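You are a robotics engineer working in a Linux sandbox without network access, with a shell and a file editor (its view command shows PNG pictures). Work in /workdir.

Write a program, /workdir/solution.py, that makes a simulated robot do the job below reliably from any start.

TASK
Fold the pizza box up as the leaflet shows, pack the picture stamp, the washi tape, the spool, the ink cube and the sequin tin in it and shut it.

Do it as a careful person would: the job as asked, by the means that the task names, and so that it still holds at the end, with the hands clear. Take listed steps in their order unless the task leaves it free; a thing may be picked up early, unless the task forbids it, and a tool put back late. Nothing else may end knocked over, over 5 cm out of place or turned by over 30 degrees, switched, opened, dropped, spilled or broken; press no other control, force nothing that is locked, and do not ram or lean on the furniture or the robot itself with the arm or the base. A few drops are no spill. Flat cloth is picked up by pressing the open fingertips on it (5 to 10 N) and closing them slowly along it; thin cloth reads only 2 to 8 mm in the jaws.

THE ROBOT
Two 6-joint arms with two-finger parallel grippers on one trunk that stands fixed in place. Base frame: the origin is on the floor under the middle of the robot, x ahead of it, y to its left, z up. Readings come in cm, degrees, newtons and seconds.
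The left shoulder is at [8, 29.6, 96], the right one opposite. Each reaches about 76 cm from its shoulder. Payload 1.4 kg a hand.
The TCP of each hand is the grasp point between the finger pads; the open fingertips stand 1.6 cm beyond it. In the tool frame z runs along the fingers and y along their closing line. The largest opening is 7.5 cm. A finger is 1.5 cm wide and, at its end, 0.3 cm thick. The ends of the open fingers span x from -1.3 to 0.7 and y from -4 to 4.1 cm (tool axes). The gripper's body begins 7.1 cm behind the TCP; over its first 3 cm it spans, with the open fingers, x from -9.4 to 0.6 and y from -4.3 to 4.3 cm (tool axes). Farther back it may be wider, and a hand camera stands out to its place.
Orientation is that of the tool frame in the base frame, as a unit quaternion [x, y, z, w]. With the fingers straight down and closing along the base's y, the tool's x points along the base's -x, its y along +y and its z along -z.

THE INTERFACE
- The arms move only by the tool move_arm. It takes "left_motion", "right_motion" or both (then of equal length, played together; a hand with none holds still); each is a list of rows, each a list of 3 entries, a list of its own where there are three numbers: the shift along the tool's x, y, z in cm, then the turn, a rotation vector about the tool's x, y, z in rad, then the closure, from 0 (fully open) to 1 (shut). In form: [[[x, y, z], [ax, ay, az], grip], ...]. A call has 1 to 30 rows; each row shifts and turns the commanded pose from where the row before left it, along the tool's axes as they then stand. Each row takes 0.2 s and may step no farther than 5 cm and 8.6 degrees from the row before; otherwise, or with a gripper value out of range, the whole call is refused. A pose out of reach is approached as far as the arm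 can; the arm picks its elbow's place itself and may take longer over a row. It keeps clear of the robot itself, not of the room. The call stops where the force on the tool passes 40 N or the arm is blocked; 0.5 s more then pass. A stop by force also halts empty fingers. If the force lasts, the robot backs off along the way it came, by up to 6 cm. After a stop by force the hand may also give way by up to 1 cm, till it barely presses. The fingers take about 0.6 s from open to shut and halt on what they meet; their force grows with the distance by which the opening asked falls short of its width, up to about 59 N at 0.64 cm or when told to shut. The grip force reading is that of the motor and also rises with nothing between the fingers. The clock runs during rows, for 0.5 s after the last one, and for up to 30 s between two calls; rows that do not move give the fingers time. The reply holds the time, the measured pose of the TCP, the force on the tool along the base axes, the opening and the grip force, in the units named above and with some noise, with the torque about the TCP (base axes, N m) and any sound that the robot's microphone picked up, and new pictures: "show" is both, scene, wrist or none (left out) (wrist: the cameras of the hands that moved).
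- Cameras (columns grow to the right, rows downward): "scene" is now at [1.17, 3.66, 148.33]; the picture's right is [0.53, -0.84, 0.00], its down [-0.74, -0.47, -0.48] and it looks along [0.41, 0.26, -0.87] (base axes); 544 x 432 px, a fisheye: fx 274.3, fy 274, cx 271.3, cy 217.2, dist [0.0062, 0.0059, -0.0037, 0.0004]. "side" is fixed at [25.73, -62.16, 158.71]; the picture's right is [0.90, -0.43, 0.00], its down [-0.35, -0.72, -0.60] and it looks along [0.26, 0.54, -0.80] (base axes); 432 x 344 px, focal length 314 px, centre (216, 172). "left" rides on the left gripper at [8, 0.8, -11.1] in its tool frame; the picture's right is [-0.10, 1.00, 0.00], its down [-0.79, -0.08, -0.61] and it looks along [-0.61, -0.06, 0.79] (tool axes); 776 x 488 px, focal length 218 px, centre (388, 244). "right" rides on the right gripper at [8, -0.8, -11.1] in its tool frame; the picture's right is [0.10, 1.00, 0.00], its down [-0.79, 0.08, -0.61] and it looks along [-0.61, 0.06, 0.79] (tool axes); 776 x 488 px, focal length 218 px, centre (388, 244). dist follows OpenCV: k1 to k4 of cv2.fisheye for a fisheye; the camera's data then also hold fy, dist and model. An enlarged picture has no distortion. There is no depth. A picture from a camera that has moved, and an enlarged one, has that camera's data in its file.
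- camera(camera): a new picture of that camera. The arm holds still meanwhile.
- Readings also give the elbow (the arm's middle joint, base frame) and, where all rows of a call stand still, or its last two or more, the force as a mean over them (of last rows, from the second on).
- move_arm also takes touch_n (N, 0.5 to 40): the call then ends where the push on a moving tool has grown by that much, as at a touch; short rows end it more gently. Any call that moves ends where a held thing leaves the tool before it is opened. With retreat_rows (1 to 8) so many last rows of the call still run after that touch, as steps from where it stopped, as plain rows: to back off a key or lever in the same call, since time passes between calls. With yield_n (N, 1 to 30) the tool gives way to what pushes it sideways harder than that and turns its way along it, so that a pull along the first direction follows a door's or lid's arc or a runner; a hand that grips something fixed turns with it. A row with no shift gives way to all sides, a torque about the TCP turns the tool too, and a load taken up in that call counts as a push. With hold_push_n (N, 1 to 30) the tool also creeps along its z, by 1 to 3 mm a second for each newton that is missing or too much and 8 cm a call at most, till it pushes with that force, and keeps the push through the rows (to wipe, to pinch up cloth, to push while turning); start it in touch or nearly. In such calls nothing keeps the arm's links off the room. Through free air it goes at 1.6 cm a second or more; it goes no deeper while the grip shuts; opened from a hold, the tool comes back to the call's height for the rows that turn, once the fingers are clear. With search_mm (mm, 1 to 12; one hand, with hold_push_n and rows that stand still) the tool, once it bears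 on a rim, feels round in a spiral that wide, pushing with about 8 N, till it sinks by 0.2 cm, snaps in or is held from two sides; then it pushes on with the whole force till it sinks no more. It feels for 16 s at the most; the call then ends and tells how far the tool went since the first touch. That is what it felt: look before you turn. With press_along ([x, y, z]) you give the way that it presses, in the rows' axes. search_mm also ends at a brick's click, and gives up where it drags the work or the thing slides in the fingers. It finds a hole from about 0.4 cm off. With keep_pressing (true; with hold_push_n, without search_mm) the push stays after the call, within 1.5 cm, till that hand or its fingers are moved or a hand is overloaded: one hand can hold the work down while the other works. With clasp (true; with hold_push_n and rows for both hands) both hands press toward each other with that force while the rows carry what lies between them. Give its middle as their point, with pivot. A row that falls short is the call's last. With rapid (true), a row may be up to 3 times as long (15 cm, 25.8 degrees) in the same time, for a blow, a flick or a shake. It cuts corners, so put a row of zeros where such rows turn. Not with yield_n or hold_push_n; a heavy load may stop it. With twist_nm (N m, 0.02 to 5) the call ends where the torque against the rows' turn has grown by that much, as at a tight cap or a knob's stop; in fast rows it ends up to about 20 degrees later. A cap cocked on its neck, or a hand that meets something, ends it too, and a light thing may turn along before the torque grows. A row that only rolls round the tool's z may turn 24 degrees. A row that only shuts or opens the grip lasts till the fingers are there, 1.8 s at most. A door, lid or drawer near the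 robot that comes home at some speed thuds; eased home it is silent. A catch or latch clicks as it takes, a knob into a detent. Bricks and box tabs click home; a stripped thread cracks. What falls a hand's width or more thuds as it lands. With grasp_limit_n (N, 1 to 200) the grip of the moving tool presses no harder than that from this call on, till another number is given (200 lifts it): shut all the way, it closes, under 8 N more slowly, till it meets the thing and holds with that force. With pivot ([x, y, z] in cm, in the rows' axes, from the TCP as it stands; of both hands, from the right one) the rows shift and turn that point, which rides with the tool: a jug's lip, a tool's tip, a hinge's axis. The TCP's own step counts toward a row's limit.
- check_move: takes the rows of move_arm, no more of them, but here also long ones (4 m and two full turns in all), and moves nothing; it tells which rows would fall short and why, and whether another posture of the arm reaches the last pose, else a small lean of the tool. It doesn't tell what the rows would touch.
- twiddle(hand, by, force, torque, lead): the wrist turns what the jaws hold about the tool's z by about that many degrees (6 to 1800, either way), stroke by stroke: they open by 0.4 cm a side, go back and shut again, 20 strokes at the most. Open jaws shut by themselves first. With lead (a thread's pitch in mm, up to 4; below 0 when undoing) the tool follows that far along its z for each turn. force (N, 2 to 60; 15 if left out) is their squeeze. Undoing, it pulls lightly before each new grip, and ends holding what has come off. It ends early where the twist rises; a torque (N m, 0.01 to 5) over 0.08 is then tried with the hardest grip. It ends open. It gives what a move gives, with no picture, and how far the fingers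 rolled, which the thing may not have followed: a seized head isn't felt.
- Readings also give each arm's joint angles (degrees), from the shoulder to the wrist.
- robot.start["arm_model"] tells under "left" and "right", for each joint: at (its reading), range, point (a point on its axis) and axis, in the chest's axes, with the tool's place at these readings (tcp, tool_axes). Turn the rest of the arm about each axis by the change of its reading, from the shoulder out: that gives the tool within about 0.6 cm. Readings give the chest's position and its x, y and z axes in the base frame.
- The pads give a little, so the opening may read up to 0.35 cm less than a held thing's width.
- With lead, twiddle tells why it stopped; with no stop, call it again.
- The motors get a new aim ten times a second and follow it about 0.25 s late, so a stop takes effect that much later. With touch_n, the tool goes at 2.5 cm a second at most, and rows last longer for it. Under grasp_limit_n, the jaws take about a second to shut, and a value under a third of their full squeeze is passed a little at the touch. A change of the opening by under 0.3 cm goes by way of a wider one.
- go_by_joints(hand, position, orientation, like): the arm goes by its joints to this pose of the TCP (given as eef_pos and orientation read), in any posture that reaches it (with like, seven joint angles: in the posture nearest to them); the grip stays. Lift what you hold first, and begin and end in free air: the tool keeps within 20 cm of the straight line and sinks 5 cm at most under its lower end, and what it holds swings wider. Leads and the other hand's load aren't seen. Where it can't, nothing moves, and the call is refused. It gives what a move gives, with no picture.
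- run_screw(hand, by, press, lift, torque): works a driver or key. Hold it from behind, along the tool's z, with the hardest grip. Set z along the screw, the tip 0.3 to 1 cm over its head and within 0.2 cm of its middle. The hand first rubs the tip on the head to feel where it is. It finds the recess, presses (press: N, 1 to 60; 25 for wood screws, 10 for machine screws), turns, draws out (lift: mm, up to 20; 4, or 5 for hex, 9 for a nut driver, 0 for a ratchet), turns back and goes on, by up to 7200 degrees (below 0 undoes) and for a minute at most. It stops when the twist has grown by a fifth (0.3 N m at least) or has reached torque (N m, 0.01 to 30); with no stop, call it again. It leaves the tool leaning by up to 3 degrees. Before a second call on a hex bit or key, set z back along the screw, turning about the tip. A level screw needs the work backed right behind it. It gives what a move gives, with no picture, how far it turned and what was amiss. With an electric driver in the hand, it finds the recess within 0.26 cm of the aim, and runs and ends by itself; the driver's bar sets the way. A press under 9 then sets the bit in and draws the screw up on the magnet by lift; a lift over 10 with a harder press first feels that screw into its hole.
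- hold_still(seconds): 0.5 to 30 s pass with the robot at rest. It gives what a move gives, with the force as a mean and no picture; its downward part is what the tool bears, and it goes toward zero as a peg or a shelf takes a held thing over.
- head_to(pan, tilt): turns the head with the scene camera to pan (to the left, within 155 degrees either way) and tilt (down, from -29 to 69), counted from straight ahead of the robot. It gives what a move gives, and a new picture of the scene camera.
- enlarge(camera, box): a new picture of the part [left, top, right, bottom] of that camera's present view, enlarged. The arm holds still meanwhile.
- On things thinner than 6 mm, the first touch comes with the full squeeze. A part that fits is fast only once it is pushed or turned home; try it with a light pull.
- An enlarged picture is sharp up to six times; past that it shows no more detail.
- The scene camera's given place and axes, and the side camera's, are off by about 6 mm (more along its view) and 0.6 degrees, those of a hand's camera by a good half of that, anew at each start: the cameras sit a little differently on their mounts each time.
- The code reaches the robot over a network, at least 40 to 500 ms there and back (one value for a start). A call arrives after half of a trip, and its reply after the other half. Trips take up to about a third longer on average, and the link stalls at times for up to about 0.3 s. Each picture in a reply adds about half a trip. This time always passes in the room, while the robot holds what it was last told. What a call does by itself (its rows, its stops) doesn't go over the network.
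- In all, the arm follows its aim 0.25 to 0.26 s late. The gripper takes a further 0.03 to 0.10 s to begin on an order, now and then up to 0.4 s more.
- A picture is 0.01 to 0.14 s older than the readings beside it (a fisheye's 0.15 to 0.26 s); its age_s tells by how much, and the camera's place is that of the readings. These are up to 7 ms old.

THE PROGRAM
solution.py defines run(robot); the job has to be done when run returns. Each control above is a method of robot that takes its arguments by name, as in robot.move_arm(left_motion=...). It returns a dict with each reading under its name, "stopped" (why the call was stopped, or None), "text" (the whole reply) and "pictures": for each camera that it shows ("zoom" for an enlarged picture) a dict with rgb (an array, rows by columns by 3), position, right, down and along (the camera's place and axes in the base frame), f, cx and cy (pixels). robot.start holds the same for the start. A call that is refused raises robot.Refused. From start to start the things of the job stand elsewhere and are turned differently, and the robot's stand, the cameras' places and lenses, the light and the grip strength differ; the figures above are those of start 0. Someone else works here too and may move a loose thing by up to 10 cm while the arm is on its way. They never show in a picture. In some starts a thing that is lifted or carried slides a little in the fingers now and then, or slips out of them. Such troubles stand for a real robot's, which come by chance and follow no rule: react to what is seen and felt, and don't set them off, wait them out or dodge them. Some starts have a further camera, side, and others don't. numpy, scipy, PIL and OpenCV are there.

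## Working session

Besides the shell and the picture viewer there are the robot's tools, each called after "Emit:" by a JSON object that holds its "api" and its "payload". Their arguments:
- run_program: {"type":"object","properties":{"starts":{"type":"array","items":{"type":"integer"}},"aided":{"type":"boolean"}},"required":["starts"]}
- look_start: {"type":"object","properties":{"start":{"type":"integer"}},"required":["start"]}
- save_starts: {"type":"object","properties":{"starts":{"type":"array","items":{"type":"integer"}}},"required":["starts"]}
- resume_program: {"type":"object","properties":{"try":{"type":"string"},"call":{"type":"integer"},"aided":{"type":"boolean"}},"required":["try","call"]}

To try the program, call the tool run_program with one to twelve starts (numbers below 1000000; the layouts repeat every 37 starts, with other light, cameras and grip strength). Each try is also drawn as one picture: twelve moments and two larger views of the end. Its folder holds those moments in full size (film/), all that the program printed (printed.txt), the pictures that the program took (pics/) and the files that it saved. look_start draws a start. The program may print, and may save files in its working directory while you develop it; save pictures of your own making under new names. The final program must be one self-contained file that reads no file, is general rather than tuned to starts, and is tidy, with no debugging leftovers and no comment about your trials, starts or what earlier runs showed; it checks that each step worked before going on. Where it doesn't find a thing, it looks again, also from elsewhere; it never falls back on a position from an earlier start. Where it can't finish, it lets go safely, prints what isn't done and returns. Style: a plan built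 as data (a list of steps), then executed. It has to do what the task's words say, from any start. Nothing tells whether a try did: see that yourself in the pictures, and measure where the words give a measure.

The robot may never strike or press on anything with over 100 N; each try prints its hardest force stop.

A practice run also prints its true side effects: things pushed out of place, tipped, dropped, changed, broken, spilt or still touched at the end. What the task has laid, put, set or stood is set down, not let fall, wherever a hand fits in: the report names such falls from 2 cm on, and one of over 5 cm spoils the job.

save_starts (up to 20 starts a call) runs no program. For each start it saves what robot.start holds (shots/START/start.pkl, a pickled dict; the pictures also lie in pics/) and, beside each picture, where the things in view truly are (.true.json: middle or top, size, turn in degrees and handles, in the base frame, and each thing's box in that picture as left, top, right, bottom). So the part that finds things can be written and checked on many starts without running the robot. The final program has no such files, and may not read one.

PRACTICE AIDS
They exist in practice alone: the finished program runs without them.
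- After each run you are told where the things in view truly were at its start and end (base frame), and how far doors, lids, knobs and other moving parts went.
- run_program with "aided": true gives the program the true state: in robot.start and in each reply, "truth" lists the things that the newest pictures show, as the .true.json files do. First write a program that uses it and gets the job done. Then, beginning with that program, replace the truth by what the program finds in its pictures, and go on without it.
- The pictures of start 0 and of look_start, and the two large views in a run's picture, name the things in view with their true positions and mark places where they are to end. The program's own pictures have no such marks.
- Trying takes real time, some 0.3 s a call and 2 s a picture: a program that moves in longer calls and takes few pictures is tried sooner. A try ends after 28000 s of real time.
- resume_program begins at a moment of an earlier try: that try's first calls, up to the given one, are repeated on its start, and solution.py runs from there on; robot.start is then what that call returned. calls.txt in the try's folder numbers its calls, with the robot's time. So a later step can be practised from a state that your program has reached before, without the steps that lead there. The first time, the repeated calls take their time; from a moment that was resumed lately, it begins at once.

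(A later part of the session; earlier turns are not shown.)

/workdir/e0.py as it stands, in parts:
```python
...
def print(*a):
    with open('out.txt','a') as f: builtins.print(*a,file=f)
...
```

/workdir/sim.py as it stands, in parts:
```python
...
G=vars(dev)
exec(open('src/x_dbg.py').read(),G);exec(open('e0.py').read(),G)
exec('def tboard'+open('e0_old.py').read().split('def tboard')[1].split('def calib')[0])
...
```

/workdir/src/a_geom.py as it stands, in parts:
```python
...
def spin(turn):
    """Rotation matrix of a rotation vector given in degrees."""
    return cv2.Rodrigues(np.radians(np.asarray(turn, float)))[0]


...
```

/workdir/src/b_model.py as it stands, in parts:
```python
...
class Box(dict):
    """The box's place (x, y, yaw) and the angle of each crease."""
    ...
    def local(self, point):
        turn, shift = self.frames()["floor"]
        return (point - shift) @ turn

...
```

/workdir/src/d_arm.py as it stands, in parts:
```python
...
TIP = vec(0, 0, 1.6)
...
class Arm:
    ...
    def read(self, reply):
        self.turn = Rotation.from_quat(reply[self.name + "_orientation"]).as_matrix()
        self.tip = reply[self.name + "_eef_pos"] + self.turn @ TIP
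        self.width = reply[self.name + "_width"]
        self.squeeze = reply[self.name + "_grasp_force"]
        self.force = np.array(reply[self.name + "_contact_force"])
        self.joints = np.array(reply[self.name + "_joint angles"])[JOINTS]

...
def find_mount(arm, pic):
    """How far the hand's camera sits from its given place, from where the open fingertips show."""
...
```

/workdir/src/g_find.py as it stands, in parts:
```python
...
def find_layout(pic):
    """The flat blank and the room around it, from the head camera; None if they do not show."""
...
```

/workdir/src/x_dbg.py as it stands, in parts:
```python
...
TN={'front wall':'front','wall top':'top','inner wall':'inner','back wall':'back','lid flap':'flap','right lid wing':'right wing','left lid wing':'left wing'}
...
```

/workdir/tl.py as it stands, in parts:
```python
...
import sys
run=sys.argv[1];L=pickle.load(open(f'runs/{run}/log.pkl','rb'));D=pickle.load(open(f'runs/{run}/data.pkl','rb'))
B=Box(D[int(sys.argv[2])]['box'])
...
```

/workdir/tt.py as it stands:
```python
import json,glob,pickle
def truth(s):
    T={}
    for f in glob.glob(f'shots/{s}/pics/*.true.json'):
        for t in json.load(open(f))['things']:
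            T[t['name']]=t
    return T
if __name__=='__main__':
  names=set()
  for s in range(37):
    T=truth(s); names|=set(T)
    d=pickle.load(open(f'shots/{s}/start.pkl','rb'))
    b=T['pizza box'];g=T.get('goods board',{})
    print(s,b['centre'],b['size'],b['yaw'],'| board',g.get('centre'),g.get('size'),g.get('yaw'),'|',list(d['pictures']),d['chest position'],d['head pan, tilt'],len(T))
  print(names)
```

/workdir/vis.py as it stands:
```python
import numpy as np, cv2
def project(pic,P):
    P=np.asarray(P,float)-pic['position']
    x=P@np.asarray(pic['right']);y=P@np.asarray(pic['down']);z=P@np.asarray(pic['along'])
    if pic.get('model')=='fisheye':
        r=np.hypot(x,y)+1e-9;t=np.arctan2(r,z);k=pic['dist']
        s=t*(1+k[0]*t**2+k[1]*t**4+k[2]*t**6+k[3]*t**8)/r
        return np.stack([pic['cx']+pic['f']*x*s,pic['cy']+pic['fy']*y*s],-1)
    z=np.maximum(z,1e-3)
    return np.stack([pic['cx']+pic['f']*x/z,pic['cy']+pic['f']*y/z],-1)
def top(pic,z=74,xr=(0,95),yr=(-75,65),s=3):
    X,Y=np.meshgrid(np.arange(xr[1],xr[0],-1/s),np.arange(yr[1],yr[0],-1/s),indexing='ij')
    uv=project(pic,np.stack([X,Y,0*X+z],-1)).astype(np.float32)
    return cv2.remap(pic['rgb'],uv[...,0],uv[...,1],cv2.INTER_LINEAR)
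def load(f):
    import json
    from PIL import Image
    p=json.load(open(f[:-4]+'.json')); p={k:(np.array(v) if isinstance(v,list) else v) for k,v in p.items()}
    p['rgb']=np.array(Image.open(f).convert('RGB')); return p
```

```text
truly, at the start (base frame, cm): pizza box middle [50.9, -28.9, 74.1], turned 172.0 degrees; picture stamp middle [54.2, 4.0, 75.9], turned 106.0 degrees; pizza box inside top [50.8, -29.1, 74.3], turned 172.0 degrees; washi tape middle [45.2, 2.1, 75.7], turned 100.0 degrees; spool middle [48.4, 10.2, 76.3], turned 100.0 degrees; ink cube middle [57.8, 12.1, 75.8], turned 91.0 degrees; sequin tin middle [63.3, 5.6, 75.9], turned 100.0 degrees; goods board middle [53.6, 7.3, 74.4], turned 100.0 degrees; pizza box right front ear middle [41.8, -16.3, 74.1], turned to -0.0 degrees (shut 90.0, open 0.0); pizza box right side middle [40.3, -27.5, 74.1], turned to -0.0 degrees (shut 90.0, open 0.0); pizza box front wall middle [52.4, -17.8, 74.1], turned to -0.0 degrees (shut 90.0, open 0.0); pizza box wall top middle [52.8, -15.0, 74.1], turned to -0.0 degrees (shut 90.0, open 0.0); pizza box inner wall middle [53.2, -12.1, 74.1], turned to -0.0 degrees (shut 90.0, open 0.0); pizza box right back ear middle [38.7, -38.5, 74.1], turned to 0.0 degrees (shut 90.0, open 0.0); pizza box back wall middle [49.3, -40.1, 74.1], turned to -0.0 degrees (shut 90.0, open 0.0); pizza box left front ear middle [63.0, -19.3, 74.1], turned to -0.0 degrees (shut 90.0, open 0.0)
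truly, at the end (base frame, cm): pizza box middle [42.5, -28.2, 74.2], turned -167.0 degrees; picture stamp middle [54.2, 4.0, 75.9], turned 106.0 degrees; pizza box inside top [42.5, -28.3, 74.3], turned -167.0 degrees; washi tape middle [45.2, 2.1, 75.7], turned 100.0 degrees; spool middle [48.4, 10.2, 76.3], turned 100.0 degrees; ink cube middle [57.8, 12.1, 75.8], turned 91.0 degrees; sequin tin middle [63.3, 5.6, 75.9], turned 100.0 degrees; pizza box right back ear middle [39.1, -37.4, 76.8], turned to 92.6 degrees (shut 90.0, open 0.0); pizza box right side middle [34.5, -30.1, 76.7], turned to 88.0 degrees (shut 90.0, open 0.0); pizza box right lid wing middle [38.2, -52.1, 74.2], turned to 0.1 degrees (shut 90.0, open 0.0); pizza box back wall middle [45.1, -39.1, 74.1], turned to 0.0 degrees (shut 90.0, open 0.0); pizza box left back ear middle [49.6, -34.9, 76.8], turned to 91.6 degrees (shut 90.0, open 0.0); pizza box right front ear middle [35.4, -21.2, 76.8], turned to 87.9 degrees (shut 90.0, open 0.0); pizza box lid middle [47.6, -49.5, 74.1], turned to -0.0 degrees (shut 90.0, open 0.0); pizza box left side middle [50.5, -26.3, 76.7], turned to 88.2 degrees (shut 90.0, open 0.0); pizza box front wall middle [39.9, -17.2, 74.2], turned to -0.0 degrees (shut 90.0, open 0.0)
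truly, parts that move: pizza box right front ear turns from 90 (shut) to 0 (open) degrees: -0 at the start, -25.5 to 155.5 on the way, 87.9 at the end; pizza box right side turns from 90 (shut) to 0 (open) degrees: -0 at the start, -0 to 147.1 on the way, 88 at the end; pizza box front wall turns from 90 (shut) to 0 (open) degrees: -0 at the start, -6.7 to 1.2 on the way, -0 at the end; pizza box wall top turns from 90 (shut) to 0 (open) degrees: -0 at the start, -0.5 to 1.9 on the way, -0.1 at the end; pizza box inner wall turns from 90 (shut) to 0 (open) degrees: -0 at the start, -0 to 3.2 on the way, 0.1 at the end; pizza box right back ear turns from 90 (shut) to 0 (open) degrees: 0 at the start, -25.8 to 163.1 on the way, 92.6 at the end; pizza box back wall turns from 90 (shut) to 0 (open) degrees: -0 at the start, -0.2 to 1.7 on the way, 0 at the end; pizza box left front ear turns from 90 (shut) to 0 (open) degrees: -0 at the start, -27.9 to 0.2 on the way, -12.8 at the end

start 11: the program ran to its end; ended at 1464 s after 621 calls; force stops 1, the hardest at 40 N; side effects: none; picture: runs/091_start11/film.png
truly, at the start (base frame, cm): pizza box middle [35.1, -29.4, 74.1], turned 148.0 degrees; picture stamp middle [37.3, 28.2, 75.9], turned -102.0 degrees; pizza box inside top [35.0, -29.5, 74.3], turned 148.0 degrees; washi tape middle [46.1, 25.5, 75.7], turned -108.0 degrees; spool middle [39.5, 19.9, 76.3], turned -108.0 degrees; ink cube middle [30.3, 22.7, 75.8], turned -117.0 degrees; sequin tin middle [28.6, 31.0, 75.9], turned -108.0 degrees; goods board middle [36.3, 25.0, 74.4], turned -108.0 degrees; pizza box right front ear middle [31.9, -14.2, 74.1], turned to -0.0 degrees (shut 90.0, open 0.0); pizza box right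 side middle [26.0, -23.7, 74.1], turned to -0.0 degrees (shut 90.0, open 0.0); pizza box inner wall middle [44.0, -14.9, 74.1], turned to 0.0 degrees (shut 90.0, open 0.0); pizza box wall top middle [42.5, -17.3, 74.1], turned to -0.0 degrees (shut 90.0, open 0.0); pizza box front wall middle [41.0, -19.8, 74.1], turned to -0.0 degrees (shut 90.0, open 0.0); pizza box right back ear middle [20.1, -33.3, 74.1], turned to 0.0 degrees (shut 90.0, open 0.0); pizza box left front ear middle [50.1, -25.4, 74.1], turned to -0.0 degrees (shut 90.0, open 0.0); pizza box back wall middle [29.2, -38.9, 74.1], turned to -0.0 degrees (shut 90.0, open 0.0)
truly, at the end (base frame, cm): pizza box middle [34.6, -8.0, 74.1], turned -169.0 degrees; picture stamp middle [31.8, -11.6, 75.4], turned 102.0 degrees; pizza box inside top [34.6, -8.2, 74.3], turned -169.0 degrees; washi tape middle [38.1, -12.0, 75.2], turned -157.0 degrees; spool middle [37.2, -7.3, 75.8], turned 172.0 degrees; ink cube middle [36.5, -3.1, 75.3], turned -79.0 degrees; sequin tin middle [30.8, -5.6, 75.4], turned 67.0 degrees; goods board middle [36.3, 25.0, 74.4], turned -108.0 degrees; pizza box right back ear middle [31.0, -17.2, 76.7], turned to 89.5 degrees (shut 90.0, open 0.0); pizza box back wall middle [36.3, -16.6, 76.7], turned to 87.7 degrees (shut 90.0, open 0.0); pizza box left back ear middle [41.4, -15.1, 76.7], turned to 89.5 degrees (shut 90.0, open 0.0); pizza box lid middle [34.7, -8.7, 78.9], turned to 94.4 degrees (shut 90.0, open 0.0); pizza box right lid wing middle [27.2, -9.9, 77.0], turned to 91.3 degrees (shut 90.0, open 0.0); pizza box right side middle [26.6, -9.6, 76.7], turned to 90.0 degrees (shut 90.0, open 0.0); pizza box left lid wing middle [42.2, -6.9, 77.0], turned to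 89.6 degrees (shut 90.0, open 0.0); blue napkin middle [59.4, -65.8, 76.4], its own corners [[64.9, -60.1, 77.9], [58.5, -61.1, 75.3], [54.2, -76.0, 77.3], [67.2, -68.5, 75.4]], 25% lying open
truly, parts that move: pizza box right front ear turns from 90 (shut) to 0 (open) degrees: -0 at the start, -18.2 to 155.7 on the way, 89.6 at the end; pizza box right side turns from 90 (shut) to 0 (open) degrees: -0 at the start, -0 to 144.3 on the way, 90 at the end; pizza box inner wall turns from 90 (shut) to 0 (open) degrees: 0 at the start, -0.5 to 108.7 on the way, 90.6 at the end; pizza box wall top turns from 90 (shut) to 0 (open) degrees: -0 at the start, -0.2 to 98.2 on the way, 88.6 at the end; pizza box front wall turns from 90 (shut) to 0 (open) degrees: -0 at the start, -3.3 to 90.6 on the way, 89.4 at the end; pizza box right back ear turns from 90 (shut) to 0 (open) degrees: 0 at the start, -18.5 to 161.4 on the way, 89.5 at the end; pizza box left front ear turns from 90 (shut) to 0 (open) degrees: -0 at the start, -42.2 to 156.3 on the way, 89.6 at the end; pizza box back wall turns from 90 (shut) to 0 (open) degrees: -0 at the start, -7.1 to 90.5 on the way, 87.7 at the end

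start 12: the program ran to its end; ended at 13 s after 5 calls; force stops 0; side effects: none; picture: runs/091_start12/film.png
truly, at the start (base frame, cm): pizza box middle [48.4, -6.0, 74.1], turned 170.0 degrees; picture stamp middle [48.5, 25.6, 75.9], turned 69.0 degrees; pizza box inside top [48.3, -6.2, 74.3], turned 170.0 degrees; washi tape middle [40.2, 29.6, 75.7], turned 63.0 degrees; spool middle [47.7, 34.1, 76.3], turned 63.0 degrees; ink cube middle [56.3, 29.9, 75.8], turned 54.0 degrees; sequin tin middle [56.7, 21.4, 75.9], turned 63.0 degrees; pizza box right side middle [37.8, -4.2, 74.1], turned to -0.0 degrees (shut 90.0, open 0.0); pizza box right front ear middle [39.8, 6.9, 74.1], turned to -0.0 degrees (shut 90.0, open 0.0); pizza box right back ear middle [35.9, -15.2, 74.1], turned to 0.0 degrees (shut 90.0, open 0.0); goods board middle [50.1, 28.6, 74.4], turned 63.0 degrees; pizza box front wall middle [50.3, 5.0, 74.1], turned to -0.0 degrees (shut 90.0, open 0.0); pizza box back wall middle [46.4, -17.1, 74.1], turned to -0.0 degrees (shut 90.0, open 0.0); pizza box wall top middle [50.8, 7.9, 74.1], turned to -0.0 degrees (shut 90.0, open 0.0); pizza box right lid wing middle [35.0, -26.3, 74.1], turned to 0.0 degrees (shut 90.0, open 0.0); pizza box inner wall middle [51.3, 10.7, 74.1], turned to -0.0 degrees (shut 90.0, open 0.0)
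truly, at the end (base frame, cm): pizza box middle [48.4, -6.0, 74.1], turned 170.0 degrees; picture stamp middle [48.5, 25.6, 75.9], turned 69.0 degrees; pizza box inside top [48.3, -6.2, 74.3], turned 170.0 degrees; washi tape middle [40.2, 29.6, 75.7], turned 63.0 degrees; spool middle [47.7, 34.1, 76.3], turned 63.0 degrees; ink cube middle [56.3, 29.9, 75.8], turned 54.0 degrees; sequin tin middle [56.7, 21.4, 75.9], turned 63.0 degrees; pizza box lid flap middle [42.8, -37.7, 74.1], turned to 0.0 degrees (shut 90.0, open 0.0); pizza box right lid wing middle [35.0, -26.3, 74.1], turned to 0.0 degrees (shut 90.0, open 0.0); pizza box lid middle [44.6, -27.6, 74.1], turned to 0.0 degrees (shut 90.0, open 0.0); goods board middle [50.1, 28.6, 74.4], turned 63.0 degrees; pizza box left lid wing middle [54.0, -29.6, 74.1], turned to 0.0 degrees (shut 90.0, open 0.0); pizza box right back ear middle [35.9, -15.2, 74.1], turned to 0.0 degrees (shut 90.0, open 0.0); pizza box back wall middle [46.4, -17.1, 74.1], turned to -0.0 degrees (shut 90.0, open 0.0); pizza box left back ear middle [57.0, -18.9, 74.1], turned to 0.0 degrees (shut 90.0, open 0.0); pizza box right front ear middle [39.8, 6.9, 74.1], turned to -0.0 degrees (shut 90.0, open 0.0)
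truly, parts that move: pizza box right side turns from 90 (shut) to 0 (open) degrees: -0 at the start, -0 to -0 on the way, -0 at the end; pizza box right front ear turns from 90 (shut) to 0 (open) degrees: -0 at the start, -0 to -0 on the way, -0 at the end; pizza box right back ear turns from 90 (shut) to 0 (open) degrees: 0 at the start, 0 to 0 on the way, 0 at the end; pizza box front wall turns from 90 (shut) to 0 (open) degrees: -0 at the start, -0 to -0 on the way, -0 at the end; pizza box back wall turns from 90 (shut) to 0 (open) degrees: -0 at the start, -0 to -0 on the way, -0 at the end; pizza box wall top turns from 90 (shut) to 0 (open) degrees: -0 at the start, -0 to -0 on the way, -0 at the end; pizza box right lid wing turns from 90 (shut) to 0 (open) degrees: 0 at the start, 0 to 0 on the way, 0 at the end; pizza box inner wall turns from 90 (shut) to 0 (open) degrees: -0 at the start, -0 to -0 on the way, -0 at the end
```

```bash
cd /workdir; for R in runs/091_*; do echo $R $(grep -c done: $R/out.txt) $(grep -E "^stopped|Error|TROUBLE" $R/out.txt | cut -c1-90); done
```

```text
runs/091_start0 3 stopped, as the left front ear cannot be reached; not done: turn the ears in, raise the fr
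runs/091_start1 10
runs/091_start10 3 stopped, as the left front ear cannot be reached; not done: turn the ears in, raise the fr
runs/091_start11 10
runs/091_start12 1 stopped, as the flat box or the goods board is not to be seen; not done: stand the sides u
runs/091_start2 3 stopped, as the right arm could not get to its place; not done: turn the ears in, raise th
runs/091_start3 10
runs/091_start4 10
runs/091_start5 1 stopped, as the left side did not come right in 12 attempts; not done: stand the sides up,
runs/091_start6 1 stopped, as the right side did not come right in 12 attempts; not done: stand the sides up
runs/091_start7 10
runs/091_start9 3 stopped, as the left front ear cannot be reached; not done: turn the ears in, raise the fr
```

```bash
cd /workdir; for s in 0 2 5 6; do echo "== $s"; cut -c1-110 runs/091_start$s/out.txt | grep -v spot | tail -13; done; cat src/g_find.py | head -75
```

```text
== 0
 L18 c135/103 t276 r m0.9 Rside 91 Rfear -14 Rbear -14
 L20 c144/110 t308 r m0.9 x 54 Lside 92 Lfear -22 Lbear -22
done: crease the sides
shift right ('right side', 0, -1, 0, 0) [ 54. -15. 155.] [ 44. -15. 185.]
 L22 c156/120 t336 l m0.9 x 43 yaw 185
 L24 c166/128 t362 r m0.9 Rbear 78
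 L27 c180/139 t391 r m0.9 Rbear 93
 L29 c188/145 t413 r m1.0 Lbear 76
 L30 c194/150 t431 r m0.9 Lbear 91
 L32 c202/156 t448 r m1.0 Rfear -17
 L33 c208/161 t465 r m0.9 Rfear 74
 L36 c223/173 t501 r m0.9 Rfear 88
stopped, as the left front ear cannot be reached; not done: turn the ears in, raise the front wall, roll the i
== 2
 L22 c144/107 t331 r m0.9 Rside 76 Lside 23
 L24 c152/113 t348 r m0.8 Lside 35
 L25 c164/124 t377 r m0.9 x 42 Lside 69
done: stand the sides up
 L28 c181/138 t427 r m0.9 y -7 Rside 88 Rfear -14 Rbear -16
 L29 c186/142 t439 l m1.0 x 43
 L31 c197/151 t479 r m0.9 y -8 Lside 90 Lfear -13 Lbear -16
done: crease the sides
 L33 c205/157 t502 r m0.9 x 42 Lbear 77
 L34 c211/162 t522 r m0.9 Lbear 91
  !! 168 None ['right hand out of reach, approached as far as the arm can: row 16 (row 16: the a']
  !! 169 None ['right hand out of reach, approached as far as the arm can: row 2 (row 2: the arm']
stopped, as the right arm could not get to its place; not done: turn the ears in, raise the front wall, roll t
== 5
 L12 c87/61 t190 r m0.9 y -34
 L13 c93/66 t202 r m1.0 x 50 y -16
  !! 72 stopped in row 1 (right hand): the force on the tool passed  []
 L16 c113/83 t238 r m1.0 x 48 Lside 5
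 L18 c121/89 t254 r m0.9 back 3 Lside 12
 L19 c127/94 t268 r m0.9 Lside 18
 L22 c141/105 t298 r m0.9 Rbear 3
 L23 c147/110 t313 r m0.9 Lside 23
 L24 c153/115 t326 r m0.9 y -16
 L25 c159/120 t340 r m0.8 x 47 yaw 146 Lside 27
 L27 c171/130 t367 r m0.8 x 46 y -15 Lside 33
 L29 c179/136 t383 r m0.8 Lside 36
stopped, as the left side did not come right in 12 attempts; not done: stand the sides up, crease the sides, t
== 6
 L0 c6/3 t12 r m1.0 x 50 y -17 yaw 178
  !! 12 stopped in row 1 (right hand): the force on the tool passed  []
  !! 20 stopped in row 7 (right hand): the force on the tool passed  []
 L5 c52/33 t87 r m0.9 Rside 5
 L6 c63/43 t111 r m0.9 Rside 9
 L9 c86/63 t162 r m0.9 Rside 15
 L10 c92/68 t175 r m0.9 x 51
 L14 c116/88 t228 r m0.9 Rside 18
stopped, as the right side did not come right in 12 attempts; not done: stand the sides up, crease the sides, 
# Finding things on the table.


def from_above(pic, low, high, height, step):
    """A grid of points at a height, and the logarithms of the colours that the picture shows there."""
    x, y = np.mgrid[low[0]:high[0]:step, low[1]:high[1]:step]
    points = np.stack([x, y, np.full_like(x, height)], -1)
    return points, np.log(sample(pic["rgb"], project(pic, points)).astype(np.float32) + 10)


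def best_cover(points, layers, reach, yaws, merit=sum):
    """The place where shapes cover most; layers pairs each map of gains with a shape's weight at given points."""
    step = points[1, 0, 0] - points[0, 0, 0]
    offsets = np.moveaxis(np.indices((2 * int(reach / step) + 1,) * 2) - int(reach / step), 0, -1) * step
    found = []
    for yaw in yaws:
        local = offsets @ spin(Z * yaw)[:2, :2]
        score = merit([cv2.filter2D(gain.astype(np.float32), -1, shape(local).astype(np.float32),
                                    borderType=cv2.BORDER_CONSTANT) for gain, shape in layers])
        found.append((float(score.max()), *points.reshape(-1, 3)[score.argmax(), :2], yaw))
    return max(found)[0], vec(*max(found)[1:])


def find_layout(pic):
    """The flat blank and the room around it, from the head camera; None if they do not show."""
    step = 0.5
    points, logs = from_above(pic, (10, -80), (90, 70), TABLE, step)
    x, y = points[..., 0], points[..., 1]
    warmth, light = logs[..., 0] - logs[..., 2], logs[..., 1]
    middle = (x > 38) & (x < 62) & (abs(y) < 35)
    plain = np.median(logs[middle & (warmth < np.percentile(warmth[middle], 25))], 0)
    warmth, light = warmth - plain[0] + plain[2], light - plain[1]
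    grey = (abs(warmth) < 0.17) & (light > -0.45)
    near = x[np.argmax(np.convolve(grey[:, abs(y[0] + 5) < 40].mean(1) > 0.15, np.ones(16), "valid") == 16), 0]
    left = y[0, grey[(x[:, 0] > near) & (x[:, 0] < near + 45)].mean(0) > 0.35].max(initial=0)
    dark = cv2.dilate(((light < -0.6) & (warmth < 0.25)).astype(np.uint8), np.ones((5, 5))) > 0
    known = (x > near) & ~dark
    gain = np.where(y < left, np.clip((warmth - 0.3) / 0.12, -1, 1), -1) * known

    def blank(xy, margin=0.05):
        return np.any([inside(outline, xy, margin) for *_, outline in PANELS.values()], 0)

    area, place = best_cover(points, [(gain, blank)], 36, range(0, 360, 3))
    taken = blank((points[..., :2] - place[:2]) @ spin(Z * place[2])[:2, :2], 2.0)
    gain = np.where(grey | (y > left) | taken & (gain > 0) | (x < near), -1, 1) * ~dark
    board_area, board = best_cover(points, [(gain, lambda xy: (abs(xy) < BOARD / 2).all(-1))], 16, range(0, 180, 3))
    if area * step ** 2 < 650 or board_area * step ** 2 < 220:
        return None
    room = Room(near, near + 35, board)
    busy = cv2.morphologyEx(logs, cv2.MORPH_GRADIENT, np.ones((3, 3))).max(-1) > 0.35
    behind = busy & ~taken & (room.off_board(points) > 3) & (x > near + 26) & (y > -35) & (y < 25)
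    room.far = min(room.far, np.sort(np.r_[x[behind], [np.inf] * 20])[15])
    return flat_box(*place), room


def disc(radius):
    return lambda xy: np.linalg.norm(xy, axis=-1) < radius


def ring(inner, outer):
    return lambda xy: disc(outer)(xy) & ~disc(inner)(xy)


def bar(length, width, y=0.0):
    return lambda xy: (abs(xy - (0, y)) < (length / 2, width / 2)).all(-1)


def frame(inner, outer):
    return lambda xy: bar(outer, outer)(xy) & ~bar(inner, inner)(xy)


# A thing to pack: its size, the turn after which it looks the same (0 if round), its place in the box, the least
# likeness to know it by, and its marks: a colour, a depth below the top, a shape, and a weight for or against it.
Good = namedtuple("Good", "name size symmetry slot least marks")
```

```bash
cd /workdir; cat > fl.py <<'EOF'
# RUN ARM FROM TO crease : compact force log
from dev import *
import sys
exec(open('src/x_dbg.py').read())
run,n=sys.argv[1:3]
L=pickle.load(open(f'runs/{run}/log.pkl','rb'));D=pickle.load(open(f'runs/{run}/data.pkl','rb'))
looks={d['call'] for d in D}
for i,(r,c) in list(enumerate(L))[int(sys.argv[3]):int(sys.argv[4])]:
    K={TN.get(k,k):t.get('now') for t in r.get('truth',[]) for k in [t['name'].replace('pizza box','').strip()]}
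    T=Rotation.from_quat(r[n+'_orientation']).as_matrix();t=r[n+'_eef_pos']+T@TIP
    if i in looks: print(f"\n{i} el{r[n+'_joint angles'][3]:.0f}",end=': ')
    print(f"[F{r[n+'_contact_force'][2]:.0f}/{np.hypot(*r[n+'_contact_force'][:2]):.0f} z{c[n][0][2]-74:.1f} w{r[n+'_width']:.1f}/{r[n+'_grasp_force']:.0f} a{K.get(sys.argv[5]) or 0:.0f}{'!'*bool(r['stopped'])}]",end='')
print()
EOF
python3 fl.py 091_start6 right 8 60 'right side'; python3 fl.py 091_start5 right 66 110 'left side'; python3 - <<'EOF'
import pickle
L=pickle.load(open('runs/091_start2/log.pkl','rb'))
for i in (165,166,167,168): print([l[:300] for l in L[i][0]['text'].split('\n') if 'out of reach' in l],L[i][0]['right_eef_pos'],L[i][0]['right_joint angles'],L[i][0]['left_eef_pos'],L[i][0]['left_elbow'])
EOF
```

```text
[F-3/6 z1.4 w7.5/0 a0][F25/4 z0.1 w7.5/0 a0][F25/6 z0.0 w7.5/0 a0][F5/1 z0.0 w7.5/0 a0!][F-3/1 z1.5 w7.5/0 a0][F1/1 z3.9 w7.5/0 a0]
14 el113: [F0/4 z3.9 w7.5/0 a0][F-3/5 z1.4 w7.5/0 a0][F31/6 z0.1 w7.5/0 a0][F31/6 z0.1 w7.5/0 a0][F30/14 z0.1 w7.4/0 a0][F20/3 z-1.9 w7.5/0 a0!][F0/0 z1.4 w7.5/0 a0][F2/6 z3.9 w7.5/0 a0][F-2/0 z3.9 w7.5/0 a0]
23 el112: [F-2/3 z4.0 w7.5/0 a0][F-3/5 z1.5 w7.5/0 a0][F25/7 z0.1 w7.5/0 a0][F24/6 z0.1 w7.5/0 a0][F23/13 z0.1 w7.5/0 a0][F35/3 z-1.7 w7.4/0 a0][F35/4 z-1.7 w6.3/15 a0][F6/5 z0.4 w4.6/0 a4][F-2/5 z1.0 w7.5/0 a4][F-2/1 z4.0 w7.5/0 a4]
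33 el112: [F-1/2 z3.9 w7.5/0 a4][F-3/5 z1.4 w7.5/0 a4][F27/5 z0.1 w7.5/0 a4][F24/7 z0.1 w7.5/0 a4][F22/12 z0.1 w7.5/0 a4][F37/7 z-1.7 w7.5/0 a4][F35/3 z-1.7 w6.5/15 a4][F6/4 z0.4 w4.7/0 a9][F-1/1 z0.9 w7.5/0 a9][F-2/2 z3.9 w7.5/0 a9]
43 el111: [F-1/1 z4.0 w7.5/0 a9][F28/4 z-1.2 w6.7/12 a9][F8/4 z0.7 w5.7/0 a9][F-1/5 z1.0 w7.5/0 a9][F0/3 z4.0 w7.5/0 a9]
48 el111: [F-1/4 z3.9 w7.5/0 a9][F-3/5 z1.5 w7.5/0 a9][F24/5 z0.1 w7.5/0 a9][F23/7 z0.1 w7.5/0 a9][F24/13 z0.1 w7.5/0 a9][F35/7 z-1.7 w7.5/0 a9][F34/4 z-1.7 w6.5/14 a9][F4/4 z0.4 w4.7/0 a10][F-2/5 z0.9 w7.5/0 a10][F-1/1 z3.9 w7.5/0 a10]
58 el111: [F1/3 z3.9 w7.5/0 a10][F28/4 z-1.2 w6.6/9 a10]

66 el60: [F-0/5 z4.3 w7.5/0 a0]
67 el59: [F-0/7 z4.4 w7.5/0 a0][F1/1 z1.9 w7.5/0 a0][F-0/8 z0.5 w7.5/0 a0][F30/2 z-3.4 w7.4/0 a0][F9/5 z-3.4 w7.1/1 a0!][F2/11 z1.1 w7.5/0 a0][F-1/6 z4.4 w7.5/0 a0][F-1/10 z4.4 w7.5/0 a0]
75 el60: [F-0/11 z4.4 w7.5/0 a0][F1/7 z1.9 w7.5/0 a0][F-1/8 z0.6 w7.5/0 a0][F27/9 z-2.9 w7.4/0 a0][F26/2 z-2.9 w5.9/14 a0][F14/3 z-2.6 w4.5/0 a6][F1/8 z1.4 w7.5/0 a6][F1/10 z4.4 w7.5/0 a6]
83 el58: [F2/1 z4.2 w7.5/0 a6]
84 el58: [F-1/6 z4.2 w7.5/0 a6][F21/4 z-1.7 w6.6/11 a6][F19/0 z-1.2 w5.7/0 a10][F0/8 z1.2 w7.5/0 a10][F-1/5 z4.2 w7.5/0 a10]
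89 el58: [F0/6 z4.3 w7.5/0 a10][F21/2 z-1.6 w6.7/0 a10][F15/1 z-1.0 w5.8/0 a18][F1/9 z1.3 w7.5/0 a18][F0/4 z4.5 w7.5/0 a18]
94 el50: [F1/5 z4.3 w7.5/0 a18]
95 el50: [F0/6 z4.3 w7.5/0 a18][F22/2 z-1.7 w6.6/3 a19][F13/2 z-1.1 w5.5/0 a19][F1/11 z1.3 w7.5/0 a19][F-1/6 z4.8 w7.5/0 a19]
100 el50: [F-1/7 z4.3 w7.5/0 a19][F20/3 z-1.7 w6.6/3 a20][F15/2 z-1.2 w5.6/0 a19][F2/10 z1.3 w7.5/0 a19][F-1/2 z5.0 w7.5/0 a19]
105 el50: [F0/13 z4.3 w7.5/0 a19][F19/3 z-1.7 w6.8/10 a18][F17/0 z-1.4 w5.4/0 a24][F1/8 z1.3 w7.5/0 a24][F-1/6 z4.9 w7.5/0 a24]
[] [45.0, -15.89, 83.56] [18.5, 45.3, 0.0, 74.1, 59.2, 91.5, 18.9] [50.07, 10.43, 76.29] [31.69, 21.87, 104.93]
[] [45.0, -15.89, 83.57] [18.5, 45.3, 0.0, 74.2, 59.2, 91.5, 18.9] [50.03, 10.26, 75.75] [31.54, 22.42, 104.57]
['right hand out of reach, approached as far as the arm can: row 16 (row 16: the arm would meet the other arm; short by 1.6 cm and 7.0 degrees)'] [34.59, 1.77, 83.11] [52.7, 46.8, 0.0, 73.0, 59.5, 91.6, -43.6] [50.03, 10.26, 75.75] [31.54, 22.42, 104.57]
['right hand out of reach, approached as far as the arm can: row 2 (row 2: the arm would meet the other arm; short by 0.9 cm and 4.0 degrees)'] [34.59, 1.77, 83.11] [52.7, 46.8, 0.0, 73.0, 59.5, 91.6, -43.6] [50.03, 10.26, 75.75] [31.54, 22.42, 104.57]
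```

```bash
cd /workdir; cat > fs.py <<'EOF'
# first bite of each run: butt force, errors
from dev import *
import sys
exec(open('src/x_dbg.py').read())
for R in sorted(glob.glob('runs/091_*')):
    L=pickle.load(open(f'{R}/log.pkl','rb'));D=pickle.load(open(f'{R}/data.pkl','rb'))
    if len(D)<3: continue
    d=D[2];n=d['arm'];i=d['call'];T={t['name']:t for t in d['truth']}
    o=open(f'{R}/out.txt').read().split('done: stand the sides')[0]
    print(R[9:],n[0],'err',d['error'].round(1),'mount',d['mounts'][n].round(1),'box',(np.array([d['box']['x'],d['box']['y']])-T['pizza box']['centre'][:2]).round(1),'el',round(d['joints'][2]),[f"{L[j][0][n+'_contact_force'][2]:.0f}" for j in range(i+2,i+8)],re.findall(r' L(\d+)',o)[-1])
EOF
python3 fs.py;  python3 fl.py 091_start7 right 6 45 'right side'
```

```text
start0 r err [ 0.1  0.  -0.   1.3 -1.1  0.6] mount [ 0.2 -0.  -0.5] box [ 0.1 -0.3] el 93 ['2', '28', '28', '20', '-3', '-1'] 14
start1 r err [ 0.1 -0.2  0.1 -0.7  0.4 -0.5] mount [ 0.2 -0.1 -0.5] box [0.3 0.4] el 111 ['7', '10', '7', '33', '33', '16'] 18
start10 r err [ 0.1 -0.1 -0.  -0.4  1.3 -0.7] mount [-0.4 -0.1 -0.4] box [0.1 0.1] el 114 ['9', '4', '6', '30', '31', '13'] 18
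start11 r err [ 0.2 -0.  -0.   0.2 -0.5  0.4] mount [ 0.4  0.4 -0.3] box [-0.  -0.2] el 132 ['1', '28', '28', '12', '-3', '-1'] 19
start2 r err [-0.1 -0.6 -0.4 -0.4  1.5 -1.2] mount [ 0.   0.2 -0.5] box [0.2 0.8] el 108 ['-2', '28', '28', '12', '-2', '0'] 25
start3 r err [-0.1 -0.1 -0.4  0.5  1.2  0.1] mount [ 0.4 -0.3  0. ] box [0.3 0.3] el 74 ['2', '28', '28', '18', '-1', '-1'] 13
start4 r err [ 0.2  0.3  0.1 -0.2 -1.5  1. ] mount [-0.1 -0.   0.1] box [-0.1 -0.3] el 112 ['1', '28', '29', '20', '-2', '-1'] 17
start5 r err [-0.1 -0.2  0.2 -0.3 -1.3 -0.7] mount [-0.2 -0.2 -0.1] box [ 0.2 -0.1] el 105 ['1', '36', '34', '19', '-2', '-3'] 29
start6 r err [ 0.3 -0.4  0.5 -0.3  2.3 -0.4] mount [-0.3  0.5  0.8] box [0.2 0.8] el 111 ['25', '25', '5', '-3', '1', '0'] 14
start7 r err [ 0.4  0.  -0.1 -2.  -0.8  0.5] mount [ 0.  -0.6  0.3] box [0.1 0.2] el 92 ['3', '4', '31', '32', '18', '-4'] 17
start9 r err [ 0.1 -0.   0.1 -3.8  1.   0. ] mount [-0.3 -0.1  0.5] box [-0.1  0.7] el 117 ['1', '30', '28', '16', '-2', '-1'] 29
[F2/3 z4.5 w7.5/0 a0]
7 el93: [F-1/1 z4.6 w7.5/0 a0][F1/2 z2.1 w7.5/0 a0][F3/6 z0.8 w7.5/0 a0][F4/5 z0.7 w7.5/0 a0][F31/2 z-2.2 w7.4/0 a0][F32/2 z-2.2 w6.8/15 a0][F18/2 z-0.3 w4.5/0 a11][F-4/7 z1.6 w7.5/0 a11][F0/3 z4.6 w7.5/0 a11]
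16 el95: [F-2/5 z4.6 w7.5/0 a11]
17 el96: [F-1/3 z4.6 w7.5/0 a11][F28/2 z-1.3 w6.7/8 a11][F21/2 z0.1 w5.7/2 a49][F-3/7 z1.6 w7.5/0 a23][F1/3 z4.8 w7.5/0 a23]
22 el95: [F0/1 z4.6 w7.5/0 a23][F28/3 z-1.4 w6.7/9 a24][F17/4 z-0.0 w5.4/4 a58][F-3/7 z1.6 w7.5/0 a28][F1/3 z5.4 w7.5/0 a28]
27 el94: [F1/1 z4.9 w7.5/0 a28][F28/2 z-1.4 w6.7/9 a29][F19/2 z-0.1 w5.1/0 a74][F-3/7 z1.6 w7.5/0 a39][F1/3 z5.7 w7.5/0 a39]
32 el93: [F0/2 z5.7 w7.5/0 a39][F28/0 z-1.4 w6.6/2 a40][F19/5 z-0.2 w4.8/1 a85][F20/1 z-0.3 w4.8/0 a80][F21/1 z-0.8 w3.5/0 a99][F23/4 z-1.2 w2.4/0 a111][F20/6 z-1.6 w1.6/5 a121][F21/3 z-1.9 w1.5/4 a120][F20/3 z-1.9 w1.5/4 a120][F-2/3 z1.6 w7.5/0 a70][F0/8 z7.6 w7.5/0 a70]
43 el55: [F0/6 z7.1 w2.0/0 a70]
44 el60: [F3/1 z0.9 w2.0/0 a70]
```

```bash
cd /workdir; cat > f2.py <<'EOF'
from dev import *
import sys
run,n=sys.argv[1:3]
L=pickle.load(open(f'runs/{run}/log.pkl','rb'));D=pickle.load(open(f'runs/{run}/data.pkl','rb'))
for i in range(int(sys.argv[3]),int(sys.argv[4])):
    r,c=L[i];d=[d for d in D if d['call']<=i and d['arm']==n][-1];e=d['error'];B=Box(d['box'])
    T=Rotation.from_quat(r[n+'_orientation']).as_matrix();t=r[n+'_eef_pos']+T@TIP;w=r[n+'_width']
    T2=spin(e[3:])@T;Tc=spin(e[3:])@c[n][1]
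    print(i,*[B.local(t+e[:3]+s*T2[:,1]*w/2).round(1) for s in(-1,1)],'cmdz',*[round((c[n][0]+e[:3]+s*Tc[:,1]*w/2)[2]-74,1) for s in(-1,1)],np.round(r[n+'_contact_force']),np.round(r[n+'_moment'],1))
print('fingers',T2[:,2].round(2))
EOF
python3 f2.py 091_start6 right 24 31; python3 f2.py 091_start10 right 12 20;  python3 - <<'EOF'
import pickle,cv2,numpy as np
ims=[]
for s in (6,9):
    P=pickle.load(open(f'runs/091_start{s}/pics.pkl','rb'))
    ims+=[cv2.imdecode(p['pic']['rgb'],1)[:,:,::-1] for p in P if p['call']=='enlarge' and p['args']['camera']=='right'][-1:]
cv2.imwrite('pics/m.png',np.hstack(ims))
D=pickle.load(open('runs/091_start6/data.pkl','rb'))
for d in D[:5]: print(d['arm'],d['error'].round(1))
EOF
```

```text
24 [ 6.5 -0.1  2.6] [13.9 -0.   1.6] cmdz 2.5 1.4 [ 4.  2. -3.] [0.1 0.  0.1]
25 [6.3 0.3 1.3] [13.8  0.2  0.7] cmdz 1.1 0.1 [-7. -1. 25.] [-0.1  1.1  0.1]
26 [6.3 0.4 1. ] [13.8  0.3  0.7] cmdz 1.1 0.1 [-6. -1. 24.] [-0.1  1.1  0. ]
27 [5.7 0.4 0.9] [13.1  0.3  0.7] cmdz 1.1 0.1 [-13.  -1.  23.] [-0.1 -0.3 -0.1]
28 [6.6 0.3 0.2] [14.   0.2  0.1] cmdz -1.4 -1.0 [ 2. -2. 35.] [0.  1.3 0.2]
29 [7.4 0.4 0.2] [13.7  0.3  0.1] cmdz -1.4 -1.0 [-4. -2. 35.] [-0.  -0.5 -0. ]
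30 [7.6 0.3 0.7] [11.8  0.3  2.7] cmdz -0.0 1.8 [-5. -1.  6.] [-0.1 -0.   0. ]
fingers [-0.43  0.25 -0.87]
12 [14.1  0.2 -0.6] [ 6.6  0.2 -0.6] cmdz -1.6 -2.2 [ 7. -3. 30.] [-0.   1.   0.3]
13 [14.   0.2 -0.7] [ 6.9  0.2 -0.6] cmdz -1.7 -2.2 [-2. -3. 31.] [-0.1 -0.8  0. ]
14 [11.   0.3  2. ] [ 6.8  0.3 -0. ] cmdz 0.6 -1.2 [-0. -0. 13.] [ 0.  -0.2  0. ]
15 [13.2  0.1  1.3] [5.7 0.1 1.3] cmdz 1.3 1.3 [ 4. -0. -2.] [0. 0. 0.]
16 [13.8  0.1  4.3] [6.3 0.2 4.3] cmdz 4.3 4.3 [ 5.  0. -2.] [ 0. -0.  0.]
17 [13.8  0.1  4.3] [6.3 0.2 4.3] cmdz 4.3 4.3 [ 3.  0. -0.] [-0.  0.  0.]
18 [13.8  0.3 -0.1] [ 7.1  0.4 -0.3] cmdz -1.0 -1.6 [-2. -2. 26.] [-0.2 -0.9 -0.1]
19 [11.8  0.4  2.8] [ 7.   0.5 -0. ] cmdz 1.0 -1.5 [-3.  0. 12.] [-0.1 -0.4 -0. ]
fingers [-0.51  0.05 -0.86]
right [ 0.  -0.1  0.9  0.5  1.9 -0.4]
left [ 0.2  0.5 -0.3  0.1 -0.8  2.2]
right [ 0.3 -0.4  0.5 -0.3  2.3 -0.4]
right [ 0.2 -0.3  0.5 -0.3  2.6 -0.4]
right [ 0.2 -0.4  0.5 -0.3  2.6 -0.4]
```

View /workdir/pics/m.png

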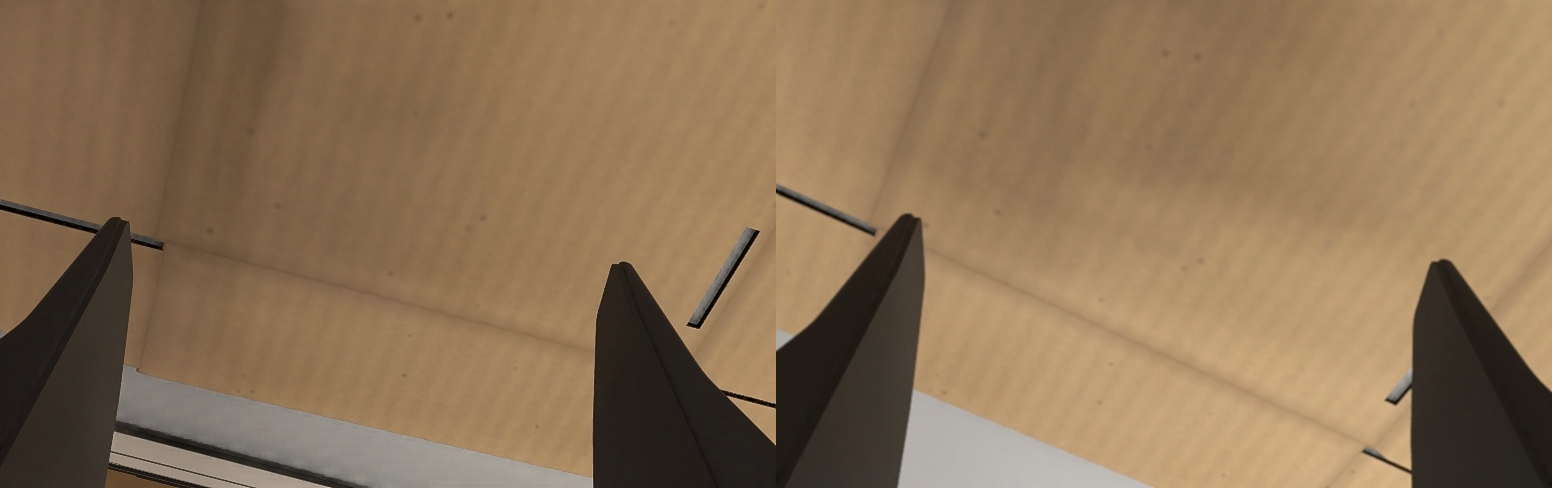

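```bash
cd /workdir; cat > mt.py <<'EOF'
from dev import *
for s in (6,9,5):
    P=pickle.load(open(f'runs/091_start{s}/pics.pkl','rb'));D=pickle.load(open(f'runs/091_start{s}/data.pkl','rb'))
    p=[p for p in P if p['call']=='enlarge' and p['args']['camera']=='right'][-1]['pic'];p['rgb']=cv2.imdecode(p['rgb'],1)
    d=[d for d in D if d['arm']=='right'][0]
    class A: tip=d['tip'];turn=d['turn']
    print(s,find_mount(A,p),end=' ')
    q=dict(p,rgb=p['rgb'].copy())
    if s==6: q['rgb'][180:232,:100]=q['rgb'][150,80];q['rgb'][180:260,133:170]=q['rgb'][150,80];print(find_mount(A,q))
    print()
P=pickle.load(open('runs/091_start12/pics.pkl','rb'));p=P[0]['pic'];p['rgb']=cv2.imdecode(p['rgb'],1)
import re
src=open('src/g_find.py').read().replace("    if area * step","    print(near,left,area/4,board_area/4,place,board);global W;W=(warmth,light,grey)\n    if area * step")
exec(src);find_layout(p)
cv2.imwrite('pics/m.png',np.hstack([p['rgb'][:,:,::-1],cv2.resize(np.dstack([np.vstack([(W[0]*200+60).clip(0,255)[::-1,::-1],W[2][::-1,::-1]*255])]*3).astype(np.uint8),(405,432))]))
EOF
python3 mt.py
```

```text
6 [-0.27  0.54  0.76] [ 0.25  0.24 -0.11]

9 [-0.27 -0.14  0.54] 
5 [-0.16 -0.17 -0.06] 
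28.5 51.5 355.25933837890625 365.0 [ 48.  -6. 171.] [50. 29. 63.]
```

View /workdir/pics/m.png

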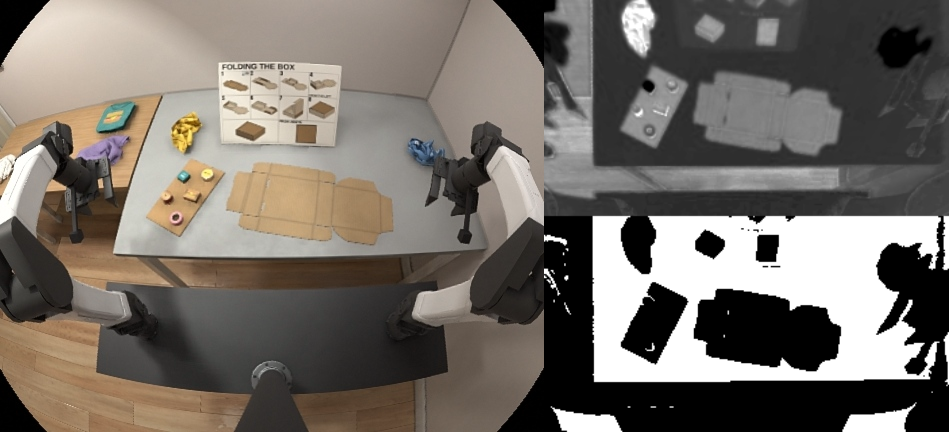

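```bash
cd /workdir; cat > fp.py <<'EOF'
# passes per panel
from dev import *
import sys
exec(open('src/x_dbg.py').read())
for R in sorted(glob.glob(f'runs/{sys.argv[1]}_*')):
    L=pickle.load(open(f'{R}/log.pkl','rb'));D=pickle.load(open(f'{R}/data.pkl','rb'))
    rows={}
    for d,e in zip(D,D[1:]):
        n=d['arm'];B=Box(d['box']);i=d['call']
        if e['call']-i<5 or d['width']<7 or e['arm']!=n: continue
        p=B.local(d['tip'])
        name={(0,1):'right side',(0,-1):'left side',(2,1):'right wing',(2,-1):'left wing',(3,0):'flap',(-2,0):'inner'}.get((round(p[1]/10.5),round(p[0]/9)))
        F=[L[j][0][n+'_contact_force'][2] for j in range(i+1,e['call'])]
        if not name or max(F)<15 or p[2]>9: continue
        x=d['turn'][:,0];pitch=np.degrees(np.arcsin(x[2]))
        lift=F[0]>12
        r=rows.setdefault(name,[f"{n[0]} el{d['joints'][2]:.0f} p{pitch:.0f} roll{d['joints'][5]:.0f}"])
        mv=np.hypot(e['box']['x']-B['x'],e['box']['y']-B['y'])
        r.append((f"{F[0]:.0f}/{F[1]:.0f}" if lift else 'B')+f">{e['box'][name]:.0f}"+'*'*int(mv>.6))
    for k,v in rows.items():
        if len(v)>int(sys.argv[2]): print(R[14:],k,*v)
EOF
python3 fp.py 091 0 | grep -v inner | cut -c1-150
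```

```text
0 right side r el93 p-13 roll-30 B>14* 26/19>23 26/19>33 27/17>43 28/18>79 B>86* B>91*
0 left side r el60 p-26 roll-52 B>10* 26/27>23 26/26>35 27/26>71 B>92
1 left side r el111 p-28 roll-82 B>1 B>4 B>11* 28/16>17 26/17>24 27/16>34 28/16>69 B>88
1 right side r el60 p-28 roll-84 B>6 26/26>19 25/25>25 25/23>32 26/23>40 27/26>69 B>86* B>91
1 right wing l el57 p-14 roll-37 23/16>28 21/20>45 23/22>92
1 flap r el60 p0 roll28 B>19* 24/19>30* 24/21>61
1 left wing r el107 p1 roll6 B>-4* B>22 22/13>33 22/20>75 21/20>97
10 right side r el114 p-0 roll93 B>14 26/12>21 26/12>25 26/13>29 27/13>34 27/21>68* B>88*
10 left side r el62 p1 roll92 B>12 24/28>20 24/31>31 25/13>38* 22/28>41* 20/27>71 B>89
11 right side r el132 p1 roll-31 B>12* 24/10>14 25/14>19 26/8>19 25/9>19 23/11>21 22/17>28 24/12>34 22/14>70 B>88*
11 left side r el93 p0 roll-60 B>13 22/19>21 22/21>31 21/20>42 22/23>81 B>91
11 right wing r el133 p-0 roll63 B>18 25/10>20 23/12>21 25/9>26 24/9>31 23/12>32 22/11>34* 26/9>39* 25/15>83 22/18>92
11 flap r el96 p-14 roll-25 B>13* 21/22>30 22/26>68
11 left wing r el94 p0 roll-94 B>15 22/24>29 22/32>52 22/22>95
2 right side r el108 p1 roll-49 B>14* 26/8>14 25/9>14 27/7>14 27/8>19 25/9>22 25/9>26 31/6>25* 27/8>28* 26/11>34 27/13>45 26/15>80 B>88*
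2 left side r el58 p-27 roll-66 B>10* 26/12>16 19/26>23 21/27>35 19/28>69 B>90
3 right side r el74 p1 roll-7 B>15* 24/18>22 23/18>32 22/19>44 22/21>80 B>91
3 left side r el57 p-0 roll-32 B>15* 21/24>27 22/21>27* 22/24>40 22/23>81 B>90
3 left wing r el102 p2 roll-75 B>20 29/26>36 30/27>89
3 flap r el121 p-1 roll-8 B>21* 30/21>35 31/24>64
3 right wing r el128 p1 roll-52 B>12 25/12>16 28/10>22 26/11>34 24/16>35* 24/13>83 22/23>97
4 right side r el112 p-1 roll-51 B>14* 25/20>14 25/22>24 25/20>31 22/24>43 23/23>75 B>92
4 left side r el58 p-28 roll-77 B>3* B>11* 24/19>19 20/25>31 24/26>44 21/25>80 B>93
4 right wing r el113 p-14 roll62 B>19* 24/14>30 23/15>68 22/20>92
4 flap r el62 p-14 roll-32 B>17* 24/15>30 21/23>64
4 left wing r el58 p-28 roll75 B>0 B>16* 22/25>28 24/25>62 21/26>96
5 right side r el105 p-27 roll-53 B>6* 28/20>6 B>13* 28/22>22 29/18>27 28/17>30 29/19>39 27/23>71
5 left side r el60 p-27 roll-44 B>0 B>5* 21/19>12 21/15>18 22/13>19 20/15>19 19/17>23 20/14>25 20/12>27 20/12>29* 22/14>33* 20/16>36
6 right side r el111 p-15 roll-66 B>1 B>1 B>5 B>9 28/8>10 B>10 28/7>15 27/7>15 27/8>15 30/9>16 28/9>17 28/8>18
7 right side r el92 p-17 roll-31 B>12* 28/21>23 28/17>27 28/19>37 28/19>70 B>87*
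7 left side r el57 p-29 roll-52 B>13* 26/27>23 26/27>32 26/26>45 25/29>71 B>90
7 right wing r el108 p-26 roll79 B>-0 B>0 B>19* 23/14>37 25/17>85 21/20>96
7 flap r el50 p-1 roll-24 B>19* 20/17>32* 20/20>63
7 left wing r el54 p-27 roll85 B>1 B>5 B>15 21/26>31 20/35>70 22/25>91
9 right side r el117 p-4 roll-52 B>11* 27/12>13 26/12>14 24/13>17 25/10>18 26/11>19 24/14>21 26/14>22 27/13>28 27/14>28* 25/14>35 27/14>64 B>89
9 left side r el60 p4 roll100 B>13* 25/9>18 21/32>24 17/22>32 16/22>38 17/25>69 B>91
```

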